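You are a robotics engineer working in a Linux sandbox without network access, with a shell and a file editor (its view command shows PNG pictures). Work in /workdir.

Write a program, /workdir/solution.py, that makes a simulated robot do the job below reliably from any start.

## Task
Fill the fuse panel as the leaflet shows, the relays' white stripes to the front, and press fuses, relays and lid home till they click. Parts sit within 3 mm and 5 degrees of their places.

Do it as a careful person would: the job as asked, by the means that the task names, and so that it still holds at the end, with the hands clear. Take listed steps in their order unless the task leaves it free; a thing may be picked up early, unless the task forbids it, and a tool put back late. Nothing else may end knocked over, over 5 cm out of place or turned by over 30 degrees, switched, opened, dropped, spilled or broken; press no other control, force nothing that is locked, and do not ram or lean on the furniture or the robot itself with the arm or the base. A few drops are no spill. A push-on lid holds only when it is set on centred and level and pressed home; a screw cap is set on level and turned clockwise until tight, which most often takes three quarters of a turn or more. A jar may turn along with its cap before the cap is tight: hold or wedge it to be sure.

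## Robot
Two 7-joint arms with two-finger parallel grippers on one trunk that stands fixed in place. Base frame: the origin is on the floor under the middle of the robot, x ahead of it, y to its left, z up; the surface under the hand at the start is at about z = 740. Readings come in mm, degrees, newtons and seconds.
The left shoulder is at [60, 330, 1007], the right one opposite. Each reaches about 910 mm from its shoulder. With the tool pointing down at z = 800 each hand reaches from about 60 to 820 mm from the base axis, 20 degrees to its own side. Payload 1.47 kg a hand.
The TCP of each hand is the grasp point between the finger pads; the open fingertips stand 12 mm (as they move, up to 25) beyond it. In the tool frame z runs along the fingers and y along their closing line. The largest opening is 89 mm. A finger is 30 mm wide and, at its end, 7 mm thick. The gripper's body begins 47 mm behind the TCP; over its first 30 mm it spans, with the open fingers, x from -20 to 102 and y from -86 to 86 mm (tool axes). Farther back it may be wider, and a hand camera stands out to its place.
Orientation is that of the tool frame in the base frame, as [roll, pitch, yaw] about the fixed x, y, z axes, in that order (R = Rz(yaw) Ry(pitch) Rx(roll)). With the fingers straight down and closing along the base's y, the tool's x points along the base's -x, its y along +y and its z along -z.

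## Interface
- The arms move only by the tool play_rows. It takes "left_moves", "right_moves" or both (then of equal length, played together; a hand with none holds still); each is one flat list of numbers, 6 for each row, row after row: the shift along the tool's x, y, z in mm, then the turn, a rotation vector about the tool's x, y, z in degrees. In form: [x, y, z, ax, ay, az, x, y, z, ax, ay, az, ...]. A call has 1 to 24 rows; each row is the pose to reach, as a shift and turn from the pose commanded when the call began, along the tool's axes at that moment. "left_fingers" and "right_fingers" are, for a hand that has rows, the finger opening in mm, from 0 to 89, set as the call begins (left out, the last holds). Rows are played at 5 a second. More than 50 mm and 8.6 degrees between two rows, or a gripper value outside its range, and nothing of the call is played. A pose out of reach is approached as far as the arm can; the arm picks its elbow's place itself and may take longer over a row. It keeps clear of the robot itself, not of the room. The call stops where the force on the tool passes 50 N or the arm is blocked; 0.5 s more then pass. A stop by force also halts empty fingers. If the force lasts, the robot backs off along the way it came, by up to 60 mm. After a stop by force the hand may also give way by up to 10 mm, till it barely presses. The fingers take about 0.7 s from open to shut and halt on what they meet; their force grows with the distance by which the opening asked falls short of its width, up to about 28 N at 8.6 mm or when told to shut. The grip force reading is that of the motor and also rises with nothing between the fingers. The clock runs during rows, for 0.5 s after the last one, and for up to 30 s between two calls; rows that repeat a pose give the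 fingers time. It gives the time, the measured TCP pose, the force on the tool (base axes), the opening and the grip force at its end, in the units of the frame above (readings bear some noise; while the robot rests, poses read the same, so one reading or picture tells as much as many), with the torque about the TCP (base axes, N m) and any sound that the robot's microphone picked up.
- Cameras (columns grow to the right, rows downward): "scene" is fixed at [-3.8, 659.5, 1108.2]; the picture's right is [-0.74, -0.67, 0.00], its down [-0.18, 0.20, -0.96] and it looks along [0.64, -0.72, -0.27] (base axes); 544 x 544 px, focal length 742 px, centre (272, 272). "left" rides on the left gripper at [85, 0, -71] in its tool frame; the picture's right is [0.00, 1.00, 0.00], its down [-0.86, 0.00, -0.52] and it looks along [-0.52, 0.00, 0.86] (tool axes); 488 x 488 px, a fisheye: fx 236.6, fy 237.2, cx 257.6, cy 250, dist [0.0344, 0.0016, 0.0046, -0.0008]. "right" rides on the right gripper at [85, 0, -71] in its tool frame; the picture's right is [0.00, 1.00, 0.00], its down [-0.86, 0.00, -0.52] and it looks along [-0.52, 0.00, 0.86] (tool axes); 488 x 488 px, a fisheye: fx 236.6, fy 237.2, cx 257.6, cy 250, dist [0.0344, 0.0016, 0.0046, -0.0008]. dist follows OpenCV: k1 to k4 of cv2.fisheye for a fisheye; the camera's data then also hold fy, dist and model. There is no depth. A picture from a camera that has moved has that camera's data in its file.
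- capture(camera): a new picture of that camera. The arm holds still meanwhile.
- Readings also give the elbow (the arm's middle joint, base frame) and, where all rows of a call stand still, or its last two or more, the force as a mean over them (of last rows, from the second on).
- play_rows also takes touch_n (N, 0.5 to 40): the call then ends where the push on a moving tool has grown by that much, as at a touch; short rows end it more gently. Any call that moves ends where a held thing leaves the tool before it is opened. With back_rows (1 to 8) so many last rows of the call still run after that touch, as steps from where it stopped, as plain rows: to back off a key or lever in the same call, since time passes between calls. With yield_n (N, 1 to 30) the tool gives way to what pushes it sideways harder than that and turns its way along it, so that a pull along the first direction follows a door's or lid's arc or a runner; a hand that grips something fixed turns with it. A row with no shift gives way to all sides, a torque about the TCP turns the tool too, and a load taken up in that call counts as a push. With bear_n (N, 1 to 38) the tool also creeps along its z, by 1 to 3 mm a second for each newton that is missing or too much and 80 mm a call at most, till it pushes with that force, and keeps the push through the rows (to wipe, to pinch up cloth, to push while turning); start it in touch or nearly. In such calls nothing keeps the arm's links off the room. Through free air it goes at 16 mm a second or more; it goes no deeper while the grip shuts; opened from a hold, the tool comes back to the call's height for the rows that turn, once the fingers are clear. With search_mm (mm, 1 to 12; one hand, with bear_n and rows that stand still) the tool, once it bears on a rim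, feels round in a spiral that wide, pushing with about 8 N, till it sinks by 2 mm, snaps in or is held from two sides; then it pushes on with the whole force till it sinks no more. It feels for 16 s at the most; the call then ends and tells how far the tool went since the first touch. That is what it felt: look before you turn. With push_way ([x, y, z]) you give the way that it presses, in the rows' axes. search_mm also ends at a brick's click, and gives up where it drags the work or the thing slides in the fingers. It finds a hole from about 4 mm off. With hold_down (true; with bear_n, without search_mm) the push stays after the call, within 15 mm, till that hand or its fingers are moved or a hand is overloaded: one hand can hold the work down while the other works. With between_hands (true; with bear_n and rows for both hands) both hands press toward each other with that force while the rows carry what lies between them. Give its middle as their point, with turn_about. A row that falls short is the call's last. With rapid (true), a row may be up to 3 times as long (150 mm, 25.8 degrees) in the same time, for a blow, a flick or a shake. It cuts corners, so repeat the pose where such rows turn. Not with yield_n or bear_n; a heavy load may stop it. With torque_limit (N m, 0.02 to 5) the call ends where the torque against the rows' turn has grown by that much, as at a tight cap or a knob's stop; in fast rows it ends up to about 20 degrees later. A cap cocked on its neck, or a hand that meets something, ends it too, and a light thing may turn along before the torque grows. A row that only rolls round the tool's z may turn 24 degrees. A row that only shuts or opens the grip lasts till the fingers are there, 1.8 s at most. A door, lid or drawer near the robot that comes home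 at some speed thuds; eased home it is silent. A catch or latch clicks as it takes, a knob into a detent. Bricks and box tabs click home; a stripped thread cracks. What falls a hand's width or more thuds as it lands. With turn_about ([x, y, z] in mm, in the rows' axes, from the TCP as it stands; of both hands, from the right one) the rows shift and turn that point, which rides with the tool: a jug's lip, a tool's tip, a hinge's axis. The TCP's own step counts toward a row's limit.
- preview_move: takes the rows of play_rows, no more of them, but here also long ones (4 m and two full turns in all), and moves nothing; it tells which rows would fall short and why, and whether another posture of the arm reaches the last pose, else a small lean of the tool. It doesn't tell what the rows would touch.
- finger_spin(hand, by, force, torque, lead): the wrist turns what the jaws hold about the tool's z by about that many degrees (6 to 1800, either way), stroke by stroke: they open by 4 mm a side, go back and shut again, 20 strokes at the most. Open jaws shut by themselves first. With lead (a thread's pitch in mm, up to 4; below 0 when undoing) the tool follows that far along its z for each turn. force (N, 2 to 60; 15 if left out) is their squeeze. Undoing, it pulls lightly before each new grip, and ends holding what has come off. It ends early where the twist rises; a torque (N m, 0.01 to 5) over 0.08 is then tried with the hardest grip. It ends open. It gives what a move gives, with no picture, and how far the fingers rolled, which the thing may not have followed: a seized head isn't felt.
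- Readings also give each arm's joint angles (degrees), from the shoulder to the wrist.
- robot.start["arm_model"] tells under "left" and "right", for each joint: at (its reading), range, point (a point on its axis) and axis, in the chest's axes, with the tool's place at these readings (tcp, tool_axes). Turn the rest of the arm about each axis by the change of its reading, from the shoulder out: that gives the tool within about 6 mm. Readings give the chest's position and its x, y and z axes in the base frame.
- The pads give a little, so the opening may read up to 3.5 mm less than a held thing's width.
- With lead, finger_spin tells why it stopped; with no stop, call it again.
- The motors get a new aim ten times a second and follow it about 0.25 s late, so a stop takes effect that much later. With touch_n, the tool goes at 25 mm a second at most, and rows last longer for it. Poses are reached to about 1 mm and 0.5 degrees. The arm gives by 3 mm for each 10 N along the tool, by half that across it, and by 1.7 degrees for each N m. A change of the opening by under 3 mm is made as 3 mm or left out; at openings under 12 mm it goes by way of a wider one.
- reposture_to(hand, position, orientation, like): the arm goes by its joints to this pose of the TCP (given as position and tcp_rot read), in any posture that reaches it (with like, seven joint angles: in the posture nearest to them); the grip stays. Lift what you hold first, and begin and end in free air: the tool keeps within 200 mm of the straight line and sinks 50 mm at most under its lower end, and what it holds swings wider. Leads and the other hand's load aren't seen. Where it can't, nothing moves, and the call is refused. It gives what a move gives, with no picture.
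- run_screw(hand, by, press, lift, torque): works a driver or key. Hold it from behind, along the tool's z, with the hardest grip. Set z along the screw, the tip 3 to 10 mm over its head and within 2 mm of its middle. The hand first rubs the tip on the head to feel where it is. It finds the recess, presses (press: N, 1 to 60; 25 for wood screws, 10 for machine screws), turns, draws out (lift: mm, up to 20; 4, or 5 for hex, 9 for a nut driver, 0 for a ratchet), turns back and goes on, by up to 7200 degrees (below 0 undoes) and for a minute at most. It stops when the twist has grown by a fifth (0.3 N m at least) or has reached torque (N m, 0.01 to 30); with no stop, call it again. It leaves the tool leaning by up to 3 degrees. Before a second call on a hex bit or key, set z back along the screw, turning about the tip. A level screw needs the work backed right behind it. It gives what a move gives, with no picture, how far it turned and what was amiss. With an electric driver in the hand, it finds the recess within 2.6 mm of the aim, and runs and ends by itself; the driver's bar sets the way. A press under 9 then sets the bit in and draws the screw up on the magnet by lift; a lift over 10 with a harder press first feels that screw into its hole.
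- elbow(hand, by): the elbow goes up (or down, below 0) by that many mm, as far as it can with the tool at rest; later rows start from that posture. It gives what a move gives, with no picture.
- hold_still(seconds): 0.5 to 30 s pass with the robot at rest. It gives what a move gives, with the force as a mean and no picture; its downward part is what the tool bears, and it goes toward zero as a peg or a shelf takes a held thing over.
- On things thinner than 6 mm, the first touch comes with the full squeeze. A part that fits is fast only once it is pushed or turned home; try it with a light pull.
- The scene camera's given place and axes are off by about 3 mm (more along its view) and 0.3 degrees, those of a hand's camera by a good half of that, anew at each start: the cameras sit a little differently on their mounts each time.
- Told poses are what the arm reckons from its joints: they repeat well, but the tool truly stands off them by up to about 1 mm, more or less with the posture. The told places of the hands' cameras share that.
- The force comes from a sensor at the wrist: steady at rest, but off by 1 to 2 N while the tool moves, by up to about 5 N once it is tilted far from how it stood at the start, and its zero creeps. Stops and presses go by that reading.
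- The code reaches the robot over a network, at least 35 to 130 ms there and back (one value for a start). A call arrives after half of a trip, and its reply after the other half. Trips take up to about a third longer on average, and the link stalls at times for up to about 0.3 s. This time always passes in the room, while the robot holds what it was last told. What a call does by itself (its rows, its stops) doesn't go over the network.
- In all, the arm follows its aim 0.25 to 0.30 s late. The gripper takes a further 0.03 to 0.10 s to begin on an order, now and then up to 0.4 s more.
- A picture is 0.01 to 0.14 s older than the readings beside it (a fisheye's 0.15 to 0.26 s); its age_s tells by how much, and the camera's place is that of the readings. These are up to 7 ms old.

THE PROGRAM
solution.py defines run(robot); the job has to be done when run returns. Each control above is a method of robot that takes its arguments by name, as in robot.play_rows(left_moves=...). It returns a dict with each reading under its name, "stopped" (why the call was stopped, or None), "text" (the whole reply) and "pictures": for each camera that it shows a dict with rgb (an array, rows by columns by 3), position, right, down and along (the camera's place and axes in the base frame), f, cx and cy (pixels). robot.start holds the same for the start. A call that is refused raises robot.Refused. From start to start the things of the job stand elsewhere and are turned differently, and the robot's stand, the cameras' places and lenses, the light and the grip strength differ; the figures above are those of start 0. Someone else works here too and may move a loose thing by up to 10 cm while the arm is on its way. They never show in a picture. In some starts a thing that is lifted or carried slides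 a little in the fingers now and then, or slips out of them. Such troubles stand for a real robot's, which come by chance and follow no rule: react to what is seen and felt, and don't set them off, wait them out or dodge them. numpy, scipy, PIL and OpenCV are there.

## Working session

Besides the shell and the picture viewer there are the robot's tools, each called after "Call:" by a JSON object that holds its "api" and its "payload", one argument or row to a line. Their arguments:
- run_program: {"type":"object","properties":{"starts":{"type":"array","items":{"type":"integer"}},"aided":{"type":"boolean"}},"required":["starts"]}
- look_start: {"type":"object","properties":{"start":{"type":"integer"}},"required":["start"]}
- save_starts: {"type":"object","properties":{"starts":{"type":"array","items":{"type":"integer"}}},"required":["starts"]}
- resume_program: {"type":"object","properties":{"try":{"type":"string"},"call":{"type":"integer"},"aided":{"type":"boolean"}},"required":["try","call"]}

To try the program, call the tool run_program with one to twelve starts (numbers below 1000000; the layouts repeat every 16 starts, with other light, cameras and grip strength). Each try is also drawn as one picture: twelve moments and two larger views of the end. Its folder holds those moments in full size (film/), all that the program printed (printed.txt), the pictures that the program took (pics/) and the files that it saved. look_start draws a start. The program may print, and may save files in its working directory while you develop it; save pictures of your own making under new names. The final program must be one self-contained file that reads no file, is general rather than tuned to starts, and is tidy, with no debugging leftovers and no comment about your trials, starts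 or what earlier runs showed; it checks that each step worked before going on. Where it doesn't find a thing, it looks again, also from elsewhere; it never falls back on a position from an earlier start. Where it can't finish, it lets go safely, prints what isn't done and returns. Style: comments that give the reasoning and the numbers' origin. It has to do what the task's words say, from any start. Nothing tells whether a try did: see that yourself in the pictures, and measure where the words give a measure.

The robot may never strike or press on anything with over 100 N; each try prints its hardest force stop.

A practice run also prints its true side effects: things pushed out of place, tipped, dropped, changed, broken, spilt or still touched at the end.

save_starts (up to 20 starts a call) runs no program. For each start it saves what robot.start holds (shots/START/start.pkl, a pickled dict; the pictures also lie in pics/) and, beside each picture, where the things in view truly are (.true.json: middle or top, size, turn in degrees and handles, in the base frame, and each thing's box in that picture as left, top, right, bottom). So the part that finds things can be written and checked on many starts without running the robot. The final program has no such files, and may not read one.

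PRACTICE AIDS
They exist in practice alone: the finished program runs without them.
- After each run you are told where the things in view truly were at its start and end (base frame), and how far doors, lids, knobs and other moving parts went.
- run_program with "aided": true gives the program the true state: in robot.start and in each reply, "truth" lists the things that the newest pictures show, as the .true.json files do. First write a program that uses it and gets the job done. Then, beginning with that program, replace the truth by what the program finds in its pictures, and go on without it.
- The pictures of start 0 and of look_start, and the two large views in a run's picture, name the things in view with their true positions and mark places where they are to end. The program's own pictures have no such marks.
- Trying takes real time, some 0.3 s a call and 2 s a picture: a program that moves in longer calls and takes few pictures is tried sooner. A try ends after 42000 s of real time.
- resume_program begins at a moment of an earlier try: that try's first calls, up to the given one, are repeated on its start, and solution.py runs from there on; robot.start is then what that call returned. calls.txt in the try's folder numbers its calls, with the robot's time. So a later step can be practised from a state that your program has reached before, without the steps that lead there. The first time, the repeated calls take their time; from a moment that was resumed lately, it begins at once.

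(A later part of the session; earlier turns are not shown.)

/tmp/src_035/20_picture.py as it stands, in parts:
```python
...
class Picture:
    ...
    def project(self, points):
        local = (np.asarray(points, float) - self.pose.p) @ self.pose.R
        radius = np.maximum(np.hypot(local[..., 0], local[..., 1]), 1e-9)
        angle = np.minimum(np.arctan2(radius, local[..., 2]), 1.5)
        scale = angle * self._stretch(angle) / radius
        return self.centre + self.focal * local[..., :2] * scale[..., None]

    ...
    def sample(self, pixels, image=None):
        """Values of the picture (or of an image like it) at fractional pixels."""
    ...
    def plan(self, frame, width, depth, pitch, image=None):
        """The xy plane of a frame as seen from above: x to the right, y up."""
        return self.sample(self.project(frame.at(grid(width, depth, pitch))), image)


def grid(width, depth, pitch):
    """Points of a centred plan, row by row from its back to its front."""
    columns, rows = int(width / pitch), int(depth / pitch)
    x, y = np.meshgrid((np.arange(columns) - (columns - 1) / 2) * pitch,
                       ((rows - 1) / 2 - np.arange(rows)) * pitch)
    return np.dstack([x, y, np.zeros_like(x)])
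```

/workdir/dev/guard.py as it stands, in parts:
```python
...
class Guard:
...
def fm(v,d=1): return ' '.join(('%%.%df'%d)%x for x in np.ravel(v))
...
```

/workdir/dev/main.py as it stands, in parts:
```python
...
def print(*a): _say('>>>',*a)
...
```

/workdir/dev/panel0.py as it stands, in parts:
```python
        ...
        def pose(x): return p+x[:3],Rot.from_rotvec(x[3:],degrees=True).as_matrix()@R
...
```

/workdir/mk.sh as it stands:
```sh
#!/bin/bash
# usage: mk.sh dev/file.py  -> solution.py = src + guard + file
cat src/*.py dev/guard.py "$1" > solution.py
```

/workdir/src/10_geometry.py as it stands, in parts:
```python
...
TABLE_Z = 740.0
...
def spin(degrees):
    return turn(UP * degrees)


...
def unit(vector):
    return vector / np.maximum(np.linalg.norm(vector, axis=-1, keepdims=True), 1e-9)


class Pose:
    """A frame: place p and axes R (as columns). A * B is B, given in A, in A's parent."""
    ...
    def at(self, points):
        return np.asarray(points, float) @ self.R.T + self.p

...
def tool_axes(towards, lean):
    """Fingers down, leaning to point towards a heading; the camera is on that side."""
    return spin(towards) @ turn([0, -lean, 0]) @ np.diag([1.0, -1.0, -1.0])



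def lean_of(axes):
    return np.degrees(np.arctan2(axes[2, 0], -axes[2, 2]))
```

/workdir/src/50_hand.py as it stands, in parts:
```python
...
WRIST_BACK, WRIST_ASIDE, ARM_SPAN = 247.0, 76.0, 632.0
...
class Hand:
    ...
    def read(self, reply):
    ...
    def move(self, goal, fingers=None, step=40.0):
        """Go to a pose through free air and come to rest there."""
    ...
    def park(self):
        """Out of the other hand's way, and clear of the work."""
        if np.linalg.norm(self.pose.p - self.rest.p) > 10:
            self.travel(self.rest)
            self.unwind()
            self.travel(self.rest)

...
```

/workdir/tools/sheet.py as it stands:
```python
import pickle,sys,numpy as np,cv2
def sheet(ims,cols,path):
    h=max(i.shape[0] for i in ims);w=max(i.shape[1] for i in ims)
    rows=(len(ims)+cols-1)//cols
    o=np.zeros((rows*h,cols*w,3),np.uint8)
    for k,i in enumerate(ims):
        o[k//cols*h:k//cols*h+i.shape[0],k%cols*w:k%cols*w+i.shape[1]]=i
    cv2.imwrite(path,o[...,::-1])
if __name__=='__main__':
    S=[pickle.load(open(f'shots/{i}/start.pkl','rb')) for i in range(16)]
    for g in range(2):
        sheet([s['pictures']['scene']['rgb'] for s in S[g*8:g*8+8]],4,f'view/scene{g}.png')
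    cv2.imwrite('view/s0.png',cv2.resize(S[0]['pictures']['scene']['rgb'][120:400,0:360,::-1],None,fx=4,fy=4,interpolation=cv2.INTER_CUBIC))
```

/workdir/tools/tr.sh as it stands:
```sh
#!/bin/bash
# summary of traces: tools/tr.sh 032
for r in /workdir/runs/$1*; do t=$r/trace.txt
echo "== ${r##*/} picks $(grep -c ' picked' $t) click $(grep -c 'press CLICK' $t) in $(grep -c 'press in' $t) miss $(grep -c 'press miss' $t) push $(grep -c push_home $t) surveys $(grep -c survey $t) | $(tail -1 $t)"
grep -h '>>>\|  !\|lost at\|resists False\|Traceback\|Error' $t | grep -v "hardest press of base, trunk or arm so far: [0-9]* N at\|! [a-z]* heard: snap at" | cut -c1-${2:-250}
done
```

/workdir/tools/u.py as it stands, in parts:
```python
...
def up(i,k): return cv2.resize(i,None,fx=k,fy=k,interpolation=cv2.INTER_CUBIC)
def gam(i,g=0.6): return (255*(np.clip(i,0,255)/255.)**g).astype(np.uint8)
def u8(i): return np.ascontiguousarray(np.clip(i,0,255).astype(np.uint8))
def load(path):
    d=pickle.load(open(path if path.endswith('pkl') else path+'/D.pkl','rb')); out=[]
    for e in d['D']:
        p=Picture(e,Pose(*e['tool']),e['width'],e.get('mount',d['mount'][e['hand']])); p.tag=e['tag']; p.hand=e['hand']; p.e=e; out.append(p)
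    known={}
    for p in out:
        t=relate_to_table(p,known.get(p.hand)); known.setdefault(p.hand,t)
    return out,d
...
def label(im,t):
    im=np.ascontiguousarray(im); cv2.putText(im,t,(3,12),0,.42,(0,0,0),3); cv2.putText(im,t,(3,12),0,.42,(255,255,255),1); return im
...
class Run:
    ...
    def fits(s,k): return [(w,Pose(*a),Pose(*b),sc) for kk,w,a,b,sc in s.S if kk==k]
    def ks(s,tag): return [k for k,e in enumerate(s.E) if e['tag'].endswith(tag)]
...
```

```bash
cd /workdir && tools/tr.sh 036 210
```

```text
== 036_start100 picks 16 click 14 in 3 miss 0 push 4 surveys 1 | [1043 1248s] end real 1320 pictures 114 step ('lid', 'black', 0, 0)
[225 288s] >>> green relay: it is no longer where it was seen
== 036_start101 picks 16 click 14 in 1 miss 0 push 1 surveys 1 | [1035 1159s] end real 1203 pictures 117 step ('lid', 'black', 0, 0)
[81 104s] >>> grey relay: it is no longer where it was seen
== 036_start102 picks 14 click 14 in 2 miss 0 push 2 surveys 1 | [913 1049s] end real 1122 pictures 99 step ('lid', 'black', 0, 0)
== 036_start103 picks 16 click 14 in 9 miss 0 push 10 surveys 1 | [1146 1237s] end real 1369 pictures 104 step ('lid', 'black', 0, 0)
[362 427s] >>> blue maxi: it slipped out of the fingers
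[362 427s]   lost at 489 -106 840 left stopped in row 13 (left hand): the held thing left the tool; the commanded pose is now the measured one
== 036_start104 picks 4 click 3 in 0 miss 0 push 0 surveys 10 | [1347 1570s] end real 1580 pictures 303 step ('maxi', 'green', 75, -11.5)
[242 302s] >>> green maxi: it slipped out of the fingers
[242 302s]   lost at 596 -206 838 right stopped in row 4 (right hand): the held thing left the tool; the commanded pose is now the measured one
[259 326s] >>> green maxi: the fingers met something on the way down
[278 354s] >>> green maxi: the fingers met something on the way down
[364 458s] >>> green maxi: the fingers met something on the way down
[596 725s] >>> green maxi: the fingers met something on the way down
[950 1127s] >>> green maxi: the fingers met something on the way down
[1345 1564s] >>> Stopped: it is nowhere to be seen. Not fitted: green maxi, blue maxi, red blade, orange blade, yellow blade, blue blade, blue blade, white blade, red blade, yellow blade, black lid
== 036_start105 picks 20 click 14 in 0 miss 0 push 0 surveys 1 | [1126 1384s] end real 1433 pictures 142 step ('lid', 'black', 0, 0)
[362 500s] >>> green relay: it is no longer where it was seen
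== 036_start106 picks 18 click 14 in 2 miss 0 push 2 surveys 1 | [1078 1276s] end real 1352 pictures 125 step ('lid', 'black', 0, 0)
[114 169s] >>> grey relay: it slipped out of the fingers
[114 169s]   lost at 465 -260 839 right heard: thud; stopped in row 9 (right hand): the held thing left the tool; the commanded pose is now the measured one
== 036_start107 picks 0 click 0 in 0 miss 0 push 0 surveys 4 | [829 945s] end real 930 pictures 191 step ('relay', 'grey', -66, 30.3)
[80 110s] >>> grey relay: it is no longer where it was seen
[826 939s] >>> Stopped: it is nowhere to be seen. Not fitted: grey relay, black relay, green relay, green maxi, blue maxi, red blade, orange blade, yellow blade, blue blade, blue blade, white blade, red blade, 
```

```bash
cd /workdir && sed -n '/===== maxi green/,$p' runs/036_start104/trace.txt | cut -c1-190 | head -24; echo; cut -c1-170 runs/036_start107/trace.txt | head -40
```

```text
[209 248s] ===== maxi green 75 -11.5
[227 274s] examine [30, 31, 32] 732 75 (2.4 1.5) sure 1.00 at 735.4 67.7 763.4 yaw -77 tilt 0 | err -0.6 -0.3 -0.6 yaw -76.0 tilt 0
[237 295s] picked #33 right lean 22 head 13 (2.7) w 29.2 at 735.1 67.9 763.4 yaw -76 tilt 0 | err -0.9 0.9 -29.6 yaw -76.0 tilt 0 q 20 64 25 54 -38 48 36
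[241 301s] measure #34 (2.7) tip moved 0.7 -0.0 0.5 turn 0.0 -1.2 -0.0 at 490.8 -205.3 833.5 yaw -90 tilt 1 | err 0.8 -0.3 2.5 yaw -90.0 tilt 0
[242 302s] >>> green maxi: it slipped out of the fingers
[242 302s]   lost at 596 -206 838 right stopped in row 4 (right hand): the held thing left the tool; the commanded pose is now the measured one
[257 320s] examine [35, 36, 37] 564 -204 (2.3 1.6) sure 1.00 at 556.5 -203.2 742.9 yaw 91 tilt 90 | err -0.5 -0.2 -1.1 yaw -90.0 tilt 90
[259 326s] >>> green maxi: the fingers met something on the way down
[276 348s] examine [38, 39, 40] 561 -205 (2.3 1.6) sure 1.00 at 557.0 -203.1 743.9 yaw 90 tilt 90 | err -0.0 -0.1 -0.1 yaw -90.0 tilt 90
[278 354s] >>> green maxi: the fingers met something on the way down
[295 376s] examine [41, 42, 43] 562 -203 (2.3 1.5) sure 1.00 at 556.8 -203.2 743.9 yaw 91 tilt 90 | err -0.2 -0.2 -0.1 yaw -90.0 tilt 90
[308 390s] examine [44, 45, 46] 634 -203 (1.5 1.2) sure 0.00 at 631.1 -203.0 764.4 yaw -90 tilt 0 | err 74.1 0.0 20.4 yaw -90.0 tilt 90
[308 390s] survey 1
[362 451s] examine [59, 60, 61] 562 -203 (2.3 1.5) sure 1.00 at 556.8 -203.3 743.9 yaw 91 tilt 90 | err -0.2 -0.3 -0.1 yaw -90.0 tilt 90
[364 458s] >>> green maxi: the fingers met something on the way down
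[381 482s] examine [62, 63, 64] 562 -203 (2.3 1.5) sure 1.00 at 556.8 -203.1 744.4 yaw 90 tilt 90 | err -0.2 -0.1 0.4 yaw -90.0 tilt 90
[394 496s] examine [65, 66, 67] 634 -206 (1.5 1.3) sure 0.00 at 631.2 -208.3 763.6 yaw -89 tilt 0 | err 74.2 -5.3 19.6 yaw -90.0 tilt 90
[407 509s] examine [68, 69, 70] 561 -204 (2.2 1.6) sure 1.00 at 557.1 -203.0 743.9 yaw 90 tilt 90 | err 0.1 0.0 -0.1 yaw -90.0 tilt 90
[420 524s] examine [71, 72, 73] 636 -207 (1.5 1.3) sure 0.00 at 631.0 -208.3 763.4 yaw -89 tilt 0 | err 74.0 -5.3 19.4 yaw -90.0 tilt 90
[420 524s] survey 1
[474 585s] examine [86, 87, 88] 562 -203 (2.3 1.6) sure 1.00 at 557.0 -202.9 744.4 yaw 89 tilt 90 | err -0.0 0.1 0.4 yaw -90.0 tilt 90
[487 600s] examine [89, 90, 91] 635 -205 (1.4 1.3) sure 0.00 at 631.1 -202.6 764.2 yaw -91 tilt 0 | err 74.1 0.4 20.2 yaw -90.0 tilt 90
[500 613s] examine [92, 93, 94] 561 -203 (2.2 1.4) sure 1.00 at 557.0 -203.0 743.7 yaw 90 tilt 90 | err -0.0 0.0 -0.3 yaw -90.0 tilt 90
[513 628s] examine [95, 96, 97] 635 -204 (1.4 1.4) sure 0.00 at 631.1 -205.4 764.6 yaw -89 tilt 0 | err 74.1 -2.4 20.6 yaw -90.0 tilt 90

[0 0s] survey 0
[31 46s] calib True left 1.49 -0.26 2.10 -0.01 -0.29 0.08 639.7 -80.4 776.0 -90.03
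[46 69s] calib True right 1.07 0.29 -0.26 0.12 -0.19 0.22 639.8 -80.0 776.0 -89.99
[46 69s] ===== relay grey -66 30.3
[59 84s] examine [12, 13, 14] 479 -398 (2.1 1.5) sure 0.00 at 478.6 -399.1 758.4 yaw -117 tilt 0 | err 61.6 -74.1 -0.6 yaw -74.0 tilt 0
[70 95s] examine [15, 16, 17] 413 -321 (1.3 0.9) sure 1.00 at 417.1 -324.5 757.5 yaw -74 tilt 0 | err 0.1 0.5 -1.5 yaw -74.0 tilt 0
[80 110s] >>> grey relay: it is no longer where it was seen
[99 135s] examine [22, 23, 24] 479 -404 (2.2 1.8) sure 0.00 at 478.8 -399.2 758.7 yaw -117 tilt 0 | err 154.8 -31.2 4.7 yaw -99.0 tilt 90
[111 147s] examine [25, 26, 27] 479 -398 (2.2 1.8) sure 0.00 at 478.7 -399.0 758.5 yaw -117 tilt 0 | err 154.7 -31.0 4.5 yaw -99.0 tilt 90
[124 160s] examine [28, 29, 30] 510 -271 (1.4 1.1) sure 0.00 at 508.1 -283.3 759.0 yaw -87 tilt 0 | err 184.1 84.7 5.0 yaw -99.0 tilt 90
[138 175s] examine [31, 32, 33] 752 -141 (1.0 1.0) sure 0.00 at 756.2 -138.7 753.1 yaw -117 tilt 180 | err 432.2 229.3 -0.9 yaw -99.0 tilt 90
[153 191s] examine [34, 35, 36] 686 -183 (1.1 1.0) sure 0.00 at 687.5 -171.3 752.2 yaw 1 tilt 90 | err 363.5 196.7 -1.8 yaw -99.0 tilt 90
[176 218s] examine [38, 39, 40] 589 15 (1.1 1.0) sure 0.00 at 592.6 10.7 751.6 yaw -180 tilt 90 | err 268.6 378.7 -2.4 yaw -99.0 tilt 90
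[191 234s] examine [41, 42, 43] 591 -42 (1.1 1.0) sure 0.00 at 603.9 -24.6 787.7 yaw -1 tilt 90 | err 279.9 343.4 33.7 yaw -99.0 tilt 90
[209 256s] examine [45, 46, 47] 479 -405 (2.2 1.8) sure 0.00 at 478.7 -399.2 758.9 yaw -117 tilt 0 | err 154.7 -31.2 4.9 yaw -99.0 tilt 90
[224 270s] examine [49, 50, 51] 479 -405 (2.2 1.8) sure 0.00 at 478.7 -399.1 758.8 yaw -117 tilt 0 | err 154.7 -31.1 4.8 yaw -99.0 tilt 90
[233 280s] examine [48, 52, 53] 510 -284 (1.4 1.2) sure 0.00 at 508.0 -283.3 758.7 yaw -87 tilt 0 | err 184.0 84.7 4.7 yaw -99.0 tilt 90
[233 280s] survey 1
[289 345s] examine [67, 68, 69] 479 -404 (2.2 2.0) sure 0.00 at 478.7 -399.0 758.4 yaw -117 tilt 0 | err 154.7 -31.0 4.4 yaw -99.0 tilt 90
[301 358s] examine [70, 71, 72] 477 -398 (2.2 1.8) sure 0.00 at 478.7 -399.2 758.8 yaw -117 tilt 0 | err 154.7 -31.2 4.8 yaw -99.0 tilt 90
[314 371s] examine [73, 74, 75] 510 -271 (1.4 1.1) sure 0.00 at 508.2 -283.0 759.0 yaw -87 tilt 0 | err 184.2 85.0 5.0 yaw -99.0 tilt 90
[328 386s] examine [76, 77, 78] 752 -141 (1.1 1.0) sure 0.00 at 754.7 -142.0 761.7 yaw 108 tilt 90 | err 430.7 226.0 7.7 yaw -99.0 tilt 90
[343 401s] examine [79, 80, 81] 692 -183 (0.9 0.8) sure 0.00 at 687.1 -171.4 751.8 yaw 1 tilt 90 | err 363.1 196.6 -2.2 yaw -99.0 tilt 90
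[360 425s] examine [82, 83, 84] 587 15 (1.0 1.0) sure 0.00 at 592.5 10.7 752.1 yaw -180 tilt 90 | err 268.5 378.7 -1.9 yaw -99.0 tilt 90
[375 441s] examine [85, 86, 87] 594 -37 (1.1 1.0) sure 0.00 at 604.1 -25.1 786.8 yaw 0 tilt 90 | err 280.1 342.9 32.8 yaw -99.0 tilt 90
[395 466s] examine [89, 90, 91] 477 -405 (2.2 1.9) sure 0.00 at 478.7 -399.0 758.7 yaw -117 tilt 0 | err 154.7 -31.0 4.7 yaw -99.0 tilt 90
[404 477s] examine [88, 92, 93] 508 -284 (1.4 1.2) sure 0.00 at 508.1 -283.4 758.8 yaw -87 tilt 0 | err 184.1 84.6 4.8 yaw -99.0 tilt 90
[418 491s] examine [94, 95, 96] 589 -180 (1.2 0.8) sure 0.00 at 597.9 -176.9 751.7 yaw -90 tilt 90 | err 273.9 191.1 -2.3 yaw -99.0 tilt 90
[430 504s] examine [97, 98, 99] 497 -295 (1.5 1.3) sure 0.00 at 507.9 -283.3 759.0 yaw -87 tilt 0 | err 183.9 84.7 5.0 yaw -99.0 tilt 90
[430 504s] survey 2
[485 568s] examine [113, 114, 115] 479 -404 (2.2 1.7) sure 0.00 at 478.8 -398.9 758.1 yaw -117 tilt 0 | err 154.8 -30.9 4.1 yaw -99.0 tilt 90
[497 582s] examine [116, 117, 118] 479 -398 (2.2 1.6) sure 0.00 at 478.6 -399.0 758.4 yaw -117 tilt 0 | err 154.6 -31.0 4.4 yaw -99.0 tilt 90
[510 596s] examine [119, 120, 121] 512 -271 (1.5 1.1) sure 0.00 at 508.2 -283.1 759.1 yaw -87 tilt 0 | err 184.2 84.9 5.1 yaw -99.0 tilt 90
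[524 612s] examine [122, 123, 124] 752 -141 (1.2 1.1) sure 0.00 at 755.6 -141.4 756.0 yaw 105 tilt 90 | err 431.6 226.6 2.0 yaw -99.0 tilt 90
[539 629s] examine [125, 126, 127] 692 -183 (0.9 0.8) sure 0.00 at 687.0 -171.3 752.5 yaw 1 tilt 90 | err 363.0 196.7 -1.5 yaw -99.0 tilt 90
[554 644s] examine [128, 129, 130] 589 -180 (1.2 0.8) sure 0.00 at 598.1 -176.9 752.9 yaw -89 tilt 90 | err 274.1 191.1 -1.1 yaw -99.0 tilt 90
[566 657s] examine [131, 132, 133] 497 -295 (1.5 1.1) sure 0.00 at 508.0 -283.5 759.2 yaw -88 tilt 0 | err 184.0 84.5 5.2 yaw -99.0 tilt 90
[583 680s] examine [134, 135, 136] 798 180 (0.9 0.7) sure 0.12 at 804.6 175.9 753.9 yaw -180 tilt 90 | err 480.6 543.9 -0.1 yaw -99.0 tilt 90
[598 695s] examine [137, 138, 139] 708 154 (0.9 0.7) sure 0.00 at 709.5 157.3 773.2 yaw -87 tilt 180 | err 385.5 525.3 19.2 yaw -99.0 tilt 90
[617 719s] examine [141, 142, 143] 477 -405 (2.2 1.8) sure 0.00 at 478.8 -399.0 758.5 yaw -117 tilt 0 | err 154.8 -31.0 4.5 yaw -99.0 tilt 90
```

```bash
cd /workdir && cat > /tmp/v.py <<'EOF'
exec(open('/workdir/tools/u.py').read())
R=Run('036_start107')
ims=[]
for k in (17,18,19,20,21,22):
    p=R[k]; t=[(t['centre'],t['yaw'],t.get('tilt')) for t in p.e['truth'] if 'grey' in t['name']]
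    print(k,p.tag,p.e['call'],p.tool.p.round(),round(p.tool.yaw),round(lean_of(p.tool.R)),t,[(f[0],round(f[3],2)) for f in R.fits(k)][:2])
    ims.append(label(gam(p.rgb,.8)[20:400,40:470],'107 #%d %s'%(k,p.tag)))
R=Run('036_start104')
for k in (35,36): ims.append(label(gam(R[k].rgb,.8)[20:400,40:470],'104 #%d'%k))
im=np.vstack([np.hstack(ims[:4]),np.hstack(ims[4:])])
cv2.imwrite('/tmp/o.png',cv2.resize(im,None,fx=.95,fy=.95)[...,::-1])
EOF
python3 /tmp/v.py; sed -n 68,84p runs/036_start107/calls.txt | cut -c1-170
```

```text
17 inspect 70 [ 388. -322.  854.] 2 0 [([417.0, -325.0, 759.0], -74.0, 0)] [('search', 0.93), ('search', 1.26)]
18 look_round 73 [ 452. -434.  964.] -15 4 [([417.0, -325.0, 759.0], -74.0, 0)] []
19 look_round 76 [ 454. -216.  963.] 16 4 [([417.0, -325.0, 759.0], -74.0, 0)] []
20 pick 80 [ 418. -327.  788.] 106 5 [([324.0, -368.0, 754.0], -99.0, 90)] [('search', 0.08), ('refine', 0)]
21 inspect 87 [ 396. -325.  872.] 1 0 [([324.0, -368.0, 754.0], -99.0, 90)] []
22 inspect 90 [ 400. -390.  863.] -10 4 [([324.0, -368.0, 754.0], -99.0, 90)] []
68 94.1 s play_rows
69 95.2 s hold_still
70 95.3 s capture
71 97.9 s play_rows
72 99.0 s hold_still
73 99.1 s capture
74 101.2 s play_rows
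75 102.3 s hold_still
76 102.4 s capture
77 105.8 s play_rows
78 109.4 s play_rows
79 110.5 s hold_still
80 110.6 s capture
81 112.2 s play_rows
82 114.0 s play_rows
83 118.6 s play_rows
84 119.6 s play_rows
```

View /tmp/o.png

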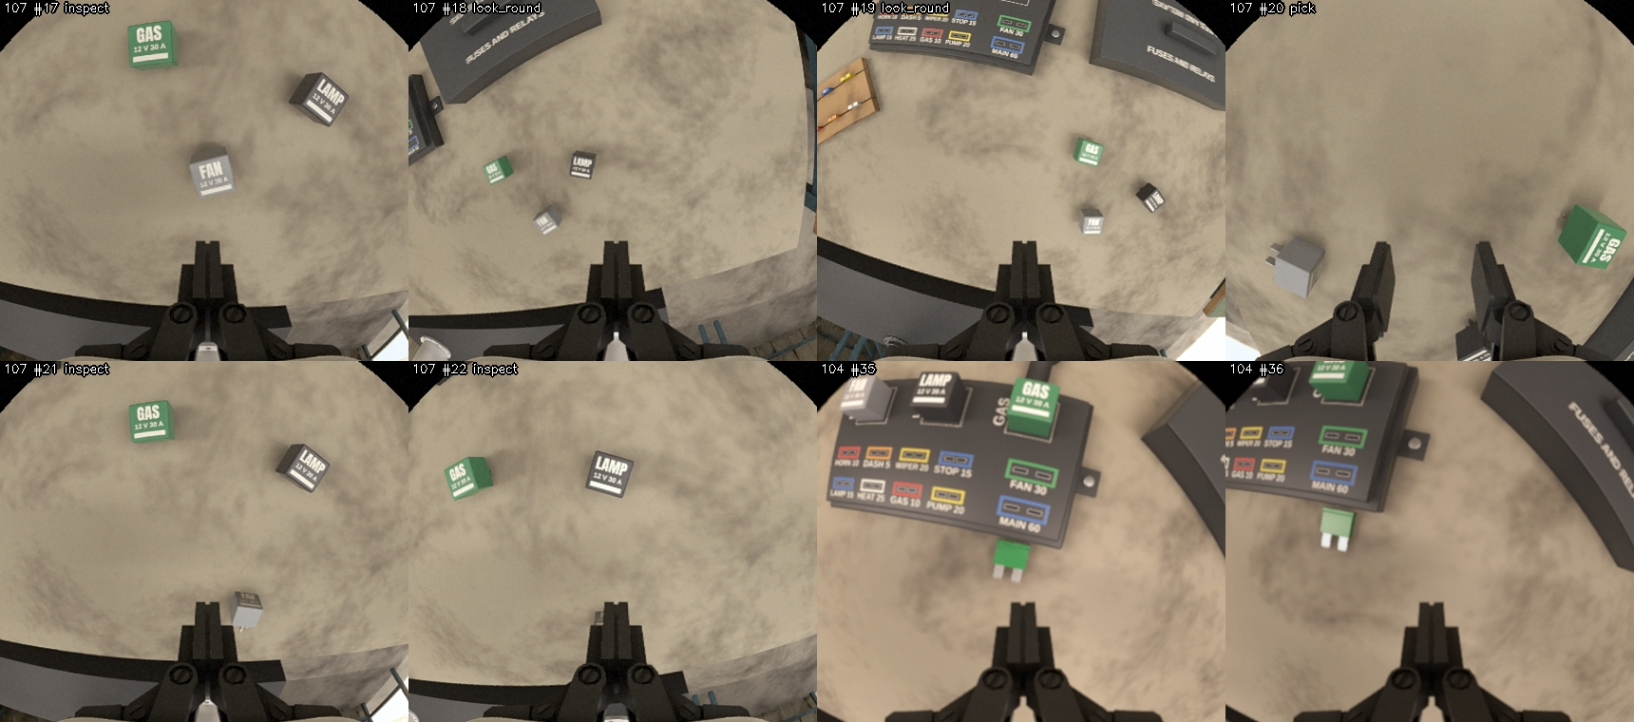

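```bash
cd /workdir && python3 - <<'EOF'
import pickle,numpy as np
np.set_printoptions(precision=1,suppress=True,linewidth=200)
s=pickle.load(open('shots/0/start.pkl','rb'))
m=s['arm_model']['right']
print(m.keys() if isinstance(m,dict) else type(m))
for k,v in m.items():
    if isinstance(v,list) and isinstance(v[0],dict):
        for j in v: print(j)
    else: print(k,v)
print([k for k in s])
EOF
cat > /tmp/v.py <<'EOF'
exec(open('/workdir/tools/u.py').read())
ims=[]
for n in ('036_start107','036_start104'):
    R=Run(n); ks=R.ks('survey')[:4]+R.ks('look_round')[:2]
    fr=Pose([560,-100,TABLE_Z],spin(-90)); acc=0;w=1e-3
    for k in R.ks('survey')[:16]:
        p=R[k]; pts=fr.at(grid(1600,900,4)); px=p.project(pts); c=p.sample(px,p.clear)*unit(p.pose.p-pts)[...,2]**8
        acc=acc+p.sample(px)*c[...,None]; w=w+c
    im=u8(acc/w[...,None]); im=np.ascontiguousarray(up(im,2))
    for x in (200,300,400,900): y=int((450-(x-560))/2); cv2.line(im,(0,y),(800,y),(255,255,0),1); cv2.putText(im,str(x),(2,y-2),0,.4,(255,255,0))
    for yy in (-700,-600,0,400,600): x=int((800-(yy+100))/2); cv2.line(im,(x,0),(x,450),(0,255,255),1); cv2.putText(im,str(yy),(x+2,12),0,.4,(0,255,255))
    ims.append(im)
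cv2.imwrite('/tmp/o.png',np.hstack(ims)[...,::-1])
EOF
python3 /tmp/v.py
```

```text
dict_keys(['at', 'range', 'point', 'axis', 'slides', 'tcp', 'tool_axes'])
at [83.33, -17.84, -49.48, 113.66, -13.86, 78.47, -141.73]
range [[-175.0, 175.0], [-116.0, 118.0], [-175.0, 175.0], [-3.0, 181.0], [-175.0, 175.0], [-95.0, 178.0], [-175.0, 175.0]]
point [[60.0, -330.0, 0.0], [60.0, -330.0, 0.0], [49.6, -419.2, 278.9], [93.0, -391.5, 289.4], [380.5, -189.9, 294.7], [380.5, -189.9, 294.7], [440.4, -143.2, 197.8]]
axis [[0.0, 0.0, 1.0], [-0.9932, 0.1161, 0.0], [-0.0356, -0.3043, 0.9519], [-0.5613, 0.7942, 0.2329], [0.7716, 0.6039, -0.1997], [-0.6166, 0.7873, -0.0018], [0.0013, -0.0013, -1.0]]
slides [False, False, False, False, False, False, False]
tcp [440.6, -143.4, 48.0]
tool_axes [[-1.0, 0.0035, -0.0013], [0.0035, 1.0, -0.0013], [0.0013, -0.0013, -1.0]]
['stopped', 'text', 'time_s', 'left_position', 'left_tcp_rot', 'left_wrist_force', 'left_torque', 'left_width', 'left_grasp_force', 'left_joint angles', 'left_elbow', 'right_position', 'right_tcp_rot', 'right_wrist_force', 'right_torque', 'right_width', 'right_grasp_force', 'right_joint angles', 'right_elbow', 'chest position', 'chest axes', 'pictures', 'arm_model']
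```

View /tmp/o.png

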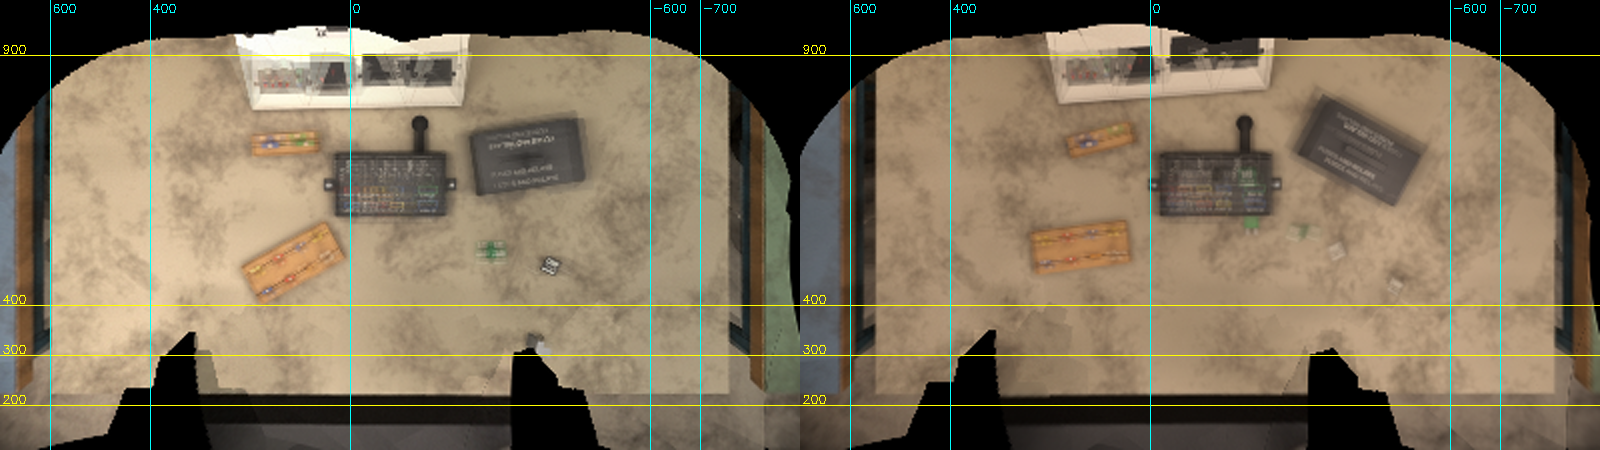

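```bash
cd /workdir && cat > dev/near.py <<'EOF'
def run(robot):
    r=Guard(robot,400,600); h=Hand(r,'right'); o=Hand(r,'left'); o.park(); h.park()
    for x in (340,300,260):
        for head,lean in ((0,0),(70,5),(-70,5),(125,5),(-125,5),(0,-30),(60,-30),(0,25),(0,-12)):
            g=Pose([x,-340,850],tool_axes(head,lean))
            try: h.move(g); ok='ok'
            except Trouble as t: ok=str(t)[:60]
            f=g.R[:,2]; w=g.p-WRIST_BACK*f-h.shoulder; lw=w@f; span=np.hypot(lw,np.linalg.norm(w-lw*f)-WRIST_ASIDE)
            pv=robot.preview_move(right_moves=[float(v) for v in (*(g.R.T@[0,0,-85]),0,0,0)])['text'].replace('\n',' ')[:70]
            print(x,head,lean,'span %.0f'%span,ok,'q',fm(h.joints,0),'|',pv)
        h.park()
EOF
./mk.sh dev/near.py
```

```text
(no output)
```

Call:
{"api": "run_program", "payload": {
  "starts": [0],
  "aided": true
}}

```text
start 0: the program ran to its end; ended at 149 s after 84 calls; force stops 0; side effects: none; picture: runs/037_start0/film.png
truly, at the start (base frame, mm): grey relay middle [468.0, -312.0, 759.0], turned -98.0 degrees; black relay middle [576.0, -398.0, 754.0], turned 116.0 degrees; green relay middle [446.0, -157.0, 759.0], turned -120.0 degrees; green maxi fuse middle [696.0, 168.0, 764.0], turned -122.0 degrees; blue maxi fuse middle [728.0, 219.0, 764.0], turned -122.0 degrees; red blade fuse middle [567.0, 234.0, 757.0], turned -82.0 degrees; orange blade fuse middle [529.0, 182.0, 757.0], turned -82.0 degrees; yellow blade fuse middle [579.0, 143.0, 757.0], turned -82.0 degrees; blue blade fuse middle [517.0, 273.0, 757.0], turned -82.0 degrees; blue blade fuse middle [573.0, 188.0, 757.0], turned -82.0 degrees; white blade fuse middle [536.0, 137.0, 757.0], turned -82.0 degrees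; red blade fuse middle [523.0, 228.0, 757.0], turned -82.0 degrees; yellow blade fuse middle [560.0, 279.0, 757.0], turned -82.0 degrees; panel lid middle [714.0, -313.0, 772.0], turned -92.0 degrees; long fuse holder middle [548.0, 208.0, 747.0], turned -82.0 degrees; short fuse holder middle [712.0, 194.0, 750.0], turned -122.0 degrees
truly, at the end (base frame, mm): grey relay middle [468.0, -312.0, 759.0], turned -98.0 degrees; black relay middle [576.0, -398.0, 754.0], turned 116.0 degrees; green relay middle [446.0, -157.0, 759.0], turned -120.0 degrees; green maxi fuse middle [696.0, 168.0, 764.0], turned -122.0 degrees; blue maxi fuse middle [728.0, 219.0, 764.0], turned -122.0 degrees; red blade fuse middle [567.0, 234.0, 757.0], turned -82.0 degrees; orange blade fuse middle [529.0, 182.0, 757.0], turned -82.0 degrees; yellow blade fuse middle [579.0, 143.0, 757.0], turned -82.0 degrees; blue blade fuse middle [517.0, 273.0, 757.0], turned -82.0 degrees; blue blade fuse middle [573.0, 188.0, 757.0], turned -82.0 degrees; white blade fuse middle [536.0, 137.0, 757.0], turned -82.0 degrees; red blade fuse middle [523.0, 228.0, 757.0], turned -82.0 degrees; yellow blade fuse middle [560.0, 279.0, 757.0], turned -82.0 degrees; panel lid middle [714.0, -313.0, 772.0], turned -92.0 degrees
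340 0 0 span 223 ok q 26 -32 -31 164 -22 46 14 | every row is in reach
340 70 5 span 217 ok q 38 -39 -49 163 -32 49 -51 | every row is in reach
340 -70 5 span 215 ok q 10 -29 -11 165 -15 43 82 | every row is in reach
340 125 5 span 237 ok q 50 -42 -58 159 -38 57 -99 | every row is in reach
340 -125 5 span 236 ok q 4 -25 -3 161 -8 47 131 | every row is in reach
340 0 -30 span 351 ok q 16 -1 -18 138 -1 73 -1 | every row is in reach
340 60 -30 span 296 ok q 23 -9 -9 148 -25 65 -30 | every row is in reach
340 0 25 span 113 ok q 22 -55 -49 180 -67 32 36 | every row is in reach
340 0 -12 span 276 ok q 57 -31 -59 152 -29 62 22 | every row is in reach
300 0 0 span 187 ok q 39 -52 -46 168 -41 60 29 | every row is in reach
300 70 5 span 181 ok q 47 -66 -60 168 -52 69 -36 | every row is in reach
300 -70 5 span 179 ok q 26 -44 -29 171 -31 53 94 | every row is in reach
300 125 5 span 201 ok q 57 -73 -65 163 -56 80 -84 | every row is in reach
300 -125 5 span 200 ok q 18 -37 -19 168 -20 52 140 | every row is in reach
300 0 -30 span 313 ok q 54 -14 -55 146 -10 73 8 | every row is in reach
300 60 -30 span 260 ok q 60 -22 -44 154 -35 73 -18 | every row is in reach
300 0 25 span 76 the right hand does not get to [ 300. -340.  850.] q 49 -116 -70 181 -88 103 39 | right hand would fall short: row 1 (row 1: joint 2, 4 at its end (1 is
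300 0 -12 span 239 ok q 78 -88 -70 153 -62 104 55 | every row is in reach
260 0 0 span 153 ok q 58 -96 -62 170 -63 101 50 | every row is in reach
260 70 5 span 148 ok q 51 -99 -64 172 -63 98 -26 | every row is in reach
260 -70 5 span 146 ok q 41 -70 -46 175 -50 75 108 | every row is in reach
260 125 5 span 167 ok q 58 -98 -65 168 -62 101 -77 | every row is in reach
260 -125 5 span 165 ok q 27 -54 -30 173 -31 64 149 | every row is in reach
260 0 -30 span 275 ok q 70 -47 -71 151 -34 86 34 | every row is in reach
260 60 -30 span 225 ok q 82 -51 -62 158 -50 93 0 | every row is in reach
260 0 25 span 44 the right hand does not get to [ 260. -340.  850.] q 58 -116 -58 181 -75 112 38 | right hand would fall short: row 1 (row 1: joint 2, 4 at its end (1 is
260 0 -12 span 204 ok q 70 -91 -67 160 -59 106 54 | every row is in reach
```

```bash
cd /workdir && cat runs/037_start0/printed.txt | cut -c1-200
```

```text
340 0 0 span 223 ok q 26 -32 -31 164 -22 46 14 | every row is in reach
340 70 5 span 217 ok q 38 -39 -49 163 -32 49 -51 | every row is in reach
340 -70 5 span 215 ok q 10 -29 -11 165 -15 43 82 | every row is in reach
340 125 5 span 237 ok q 50 -42 -58 159 -38 57 -99 | every row is in reach
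340 -125 5 span 236 ok q 4 -25 -3 161 -8 47 131 | every row is in reach
340 0 -30 span 351 ok q 16 -1 -18 138 -1 73 -1 | every row is in reach
340 60 -30 span 296 ok q 23 -9 -9 148 -25 65 -30 | every row is in reach
340 0 25 span 113 ok q 22 -55 -49 180 -67 32 36 | every row is in reach
340 0 -12 span 276 ok q 57 -31 -59 152 -29 62 22 | every row is in reach
300 0 0 span 187 ok q 39 -52 -46 168 -41 60 29 | every row is in reach
300 70 5 span 181 ok q 47 -66 -60 168 -52 69 -36 | every row is in reach
300 -70 5 span 179 ok q 26 -44 -29 171 -31 53 94 | every row is in reach
300 125 5 span 201 ok q 57 -73 -65 163 -56 80 -84 | every row is in reach
300 -125 5 span 200 ok q 18 -37 -19 168 -20 52 140 | every row is in reach
300 0 -30 span 313 ok q 54 -14 -55 146 -10 73 8 | every row is in reach
300 60 -30 span 260 ok q 60 -22 -44 154 -35 73 -18 | every row is in reach
300 0 25 span 76 the right hand does not get to [ 300. -340.  850.] q 49 -116 -70 181 -88 103 39 | right hand would fall short: row 1 (row 1: joint 2, 4 at its end (1 is
300 0 -12 span 239 ok q 78 -88 -70 153 -62 104 55 | every row is in reach
260 0 0 span 153 ok q 58 -96 -62 170 -63 101 50 | every row is in reach
260 70 5 span 148 ok q 51 -99 -64 172 -63 98 -26 | every row is in reach
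260 -70 5 span 146 ok q 41 -70 -46 175 -50 75 108 | every row is in reach
260 125 5 span 167 ok q 58 -98 -65 168 -62 101 -77 | every row is in reach
260 -125 5 span 165 ok q 27 -54 -30 173 -31 64 149 | every row is in reach
260 0 -30 span 275 ok q 70 -47 -71 151 -34 86 34 | every row is in reach
260 60 -30 span 225 ok q 82 -51 -62 158 -50 93 0 | every row is in reach
260 0 25 span 44 the right hand does not get to [ 260. -340.  850.] q 58 -116 -58 181 -75 112 38 | right hand would fall short: row 1 (row 1: joint 2, 4 at its end (1 is
260 0 -12 span 204 ok q 70 -91 -67 160 -59 106 54 | every row is in reach
```

```bash
cd /workdir && python3 - <<'EOF'
import json,glob
for i in range(16):
    T={}
    for f in glob.glob(f'/workdir/shots/{i}/**/*.true.json',recursive=True):
        j=json.load(open(f)); j=j if isinstance(j,list) else j.get('things',j)
        for t in j: T[t['name']]=t
    L=[t for n,t in T.items() if 'leaflet' in n]; P=[t for n,t in T.items() if n.endswith('panel')]
    print(i,[(t['centre'],t['yaw'],t.get('size')) for t in L],[(t['centre'],t.get('size')) for t in P],[T[n]['centre'][:2] for n in T if 'lid' in n])
print(sorted(T))
EOF
cat > /tmp/v.py <<'EOF'
exec(open('/workdir/tools/u.py').read())
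im=cv2.imread(sorted(glob.glob('/workdir/shots/8/**/*scene*.png',recursive=True))[0])
R=Run('036_start104'); pn=Pose(*R.E[35]['panel']); p=R[R.ks('survey')[1]]
a=u8(R[35].plan(pn,280,200,.5)); b=u8(p.rgb)
cv2.imwrite('/tmp/o.png',np.hstack([im[:488,:],b[...,::-1],np.pad(a,((0,88),(0,0),(0,0)))[...,::-1]]))
EOF
python3 /tmp/v.py
```

```text
0 [] [] [[714.0, -313.0]]
1 [] [] [[781.0, -336.0]]
2 [] [] [[658.0, -505.0]]
3 [] [] [[708.0, -272.0]]
4 [] [] [[719.0, -295.0]]
5 [] [] [[784.0, -288.0]]
6 [] [] [[714.0, -343.0]]
7 [] [] [[652.0, -334.0]]
8 [] [] [[699.0, -419.0]]
9 [] [] [[768.0, -441.0]]
10 [] [] [[716.0, -285.0]]
11 [] [] [[692.0, -354.0]]
12 [] [] [[748.0, -508.0]]
13 [] [] [[761.0, -362.0]]
14 [] [] [[686.0, -327.0]]
15 [] [] [[716.0, -316.0]]
['black relay', 'blue blade fuse', 'blue maxi fuse', 'green maxi fuse', 'green relay', 'grey relay', 'long fuse holder', 'orange blade fuse', 'panel lid', 'red blade fuse', 'white blade fuse', 'yellow blade fuse']
```

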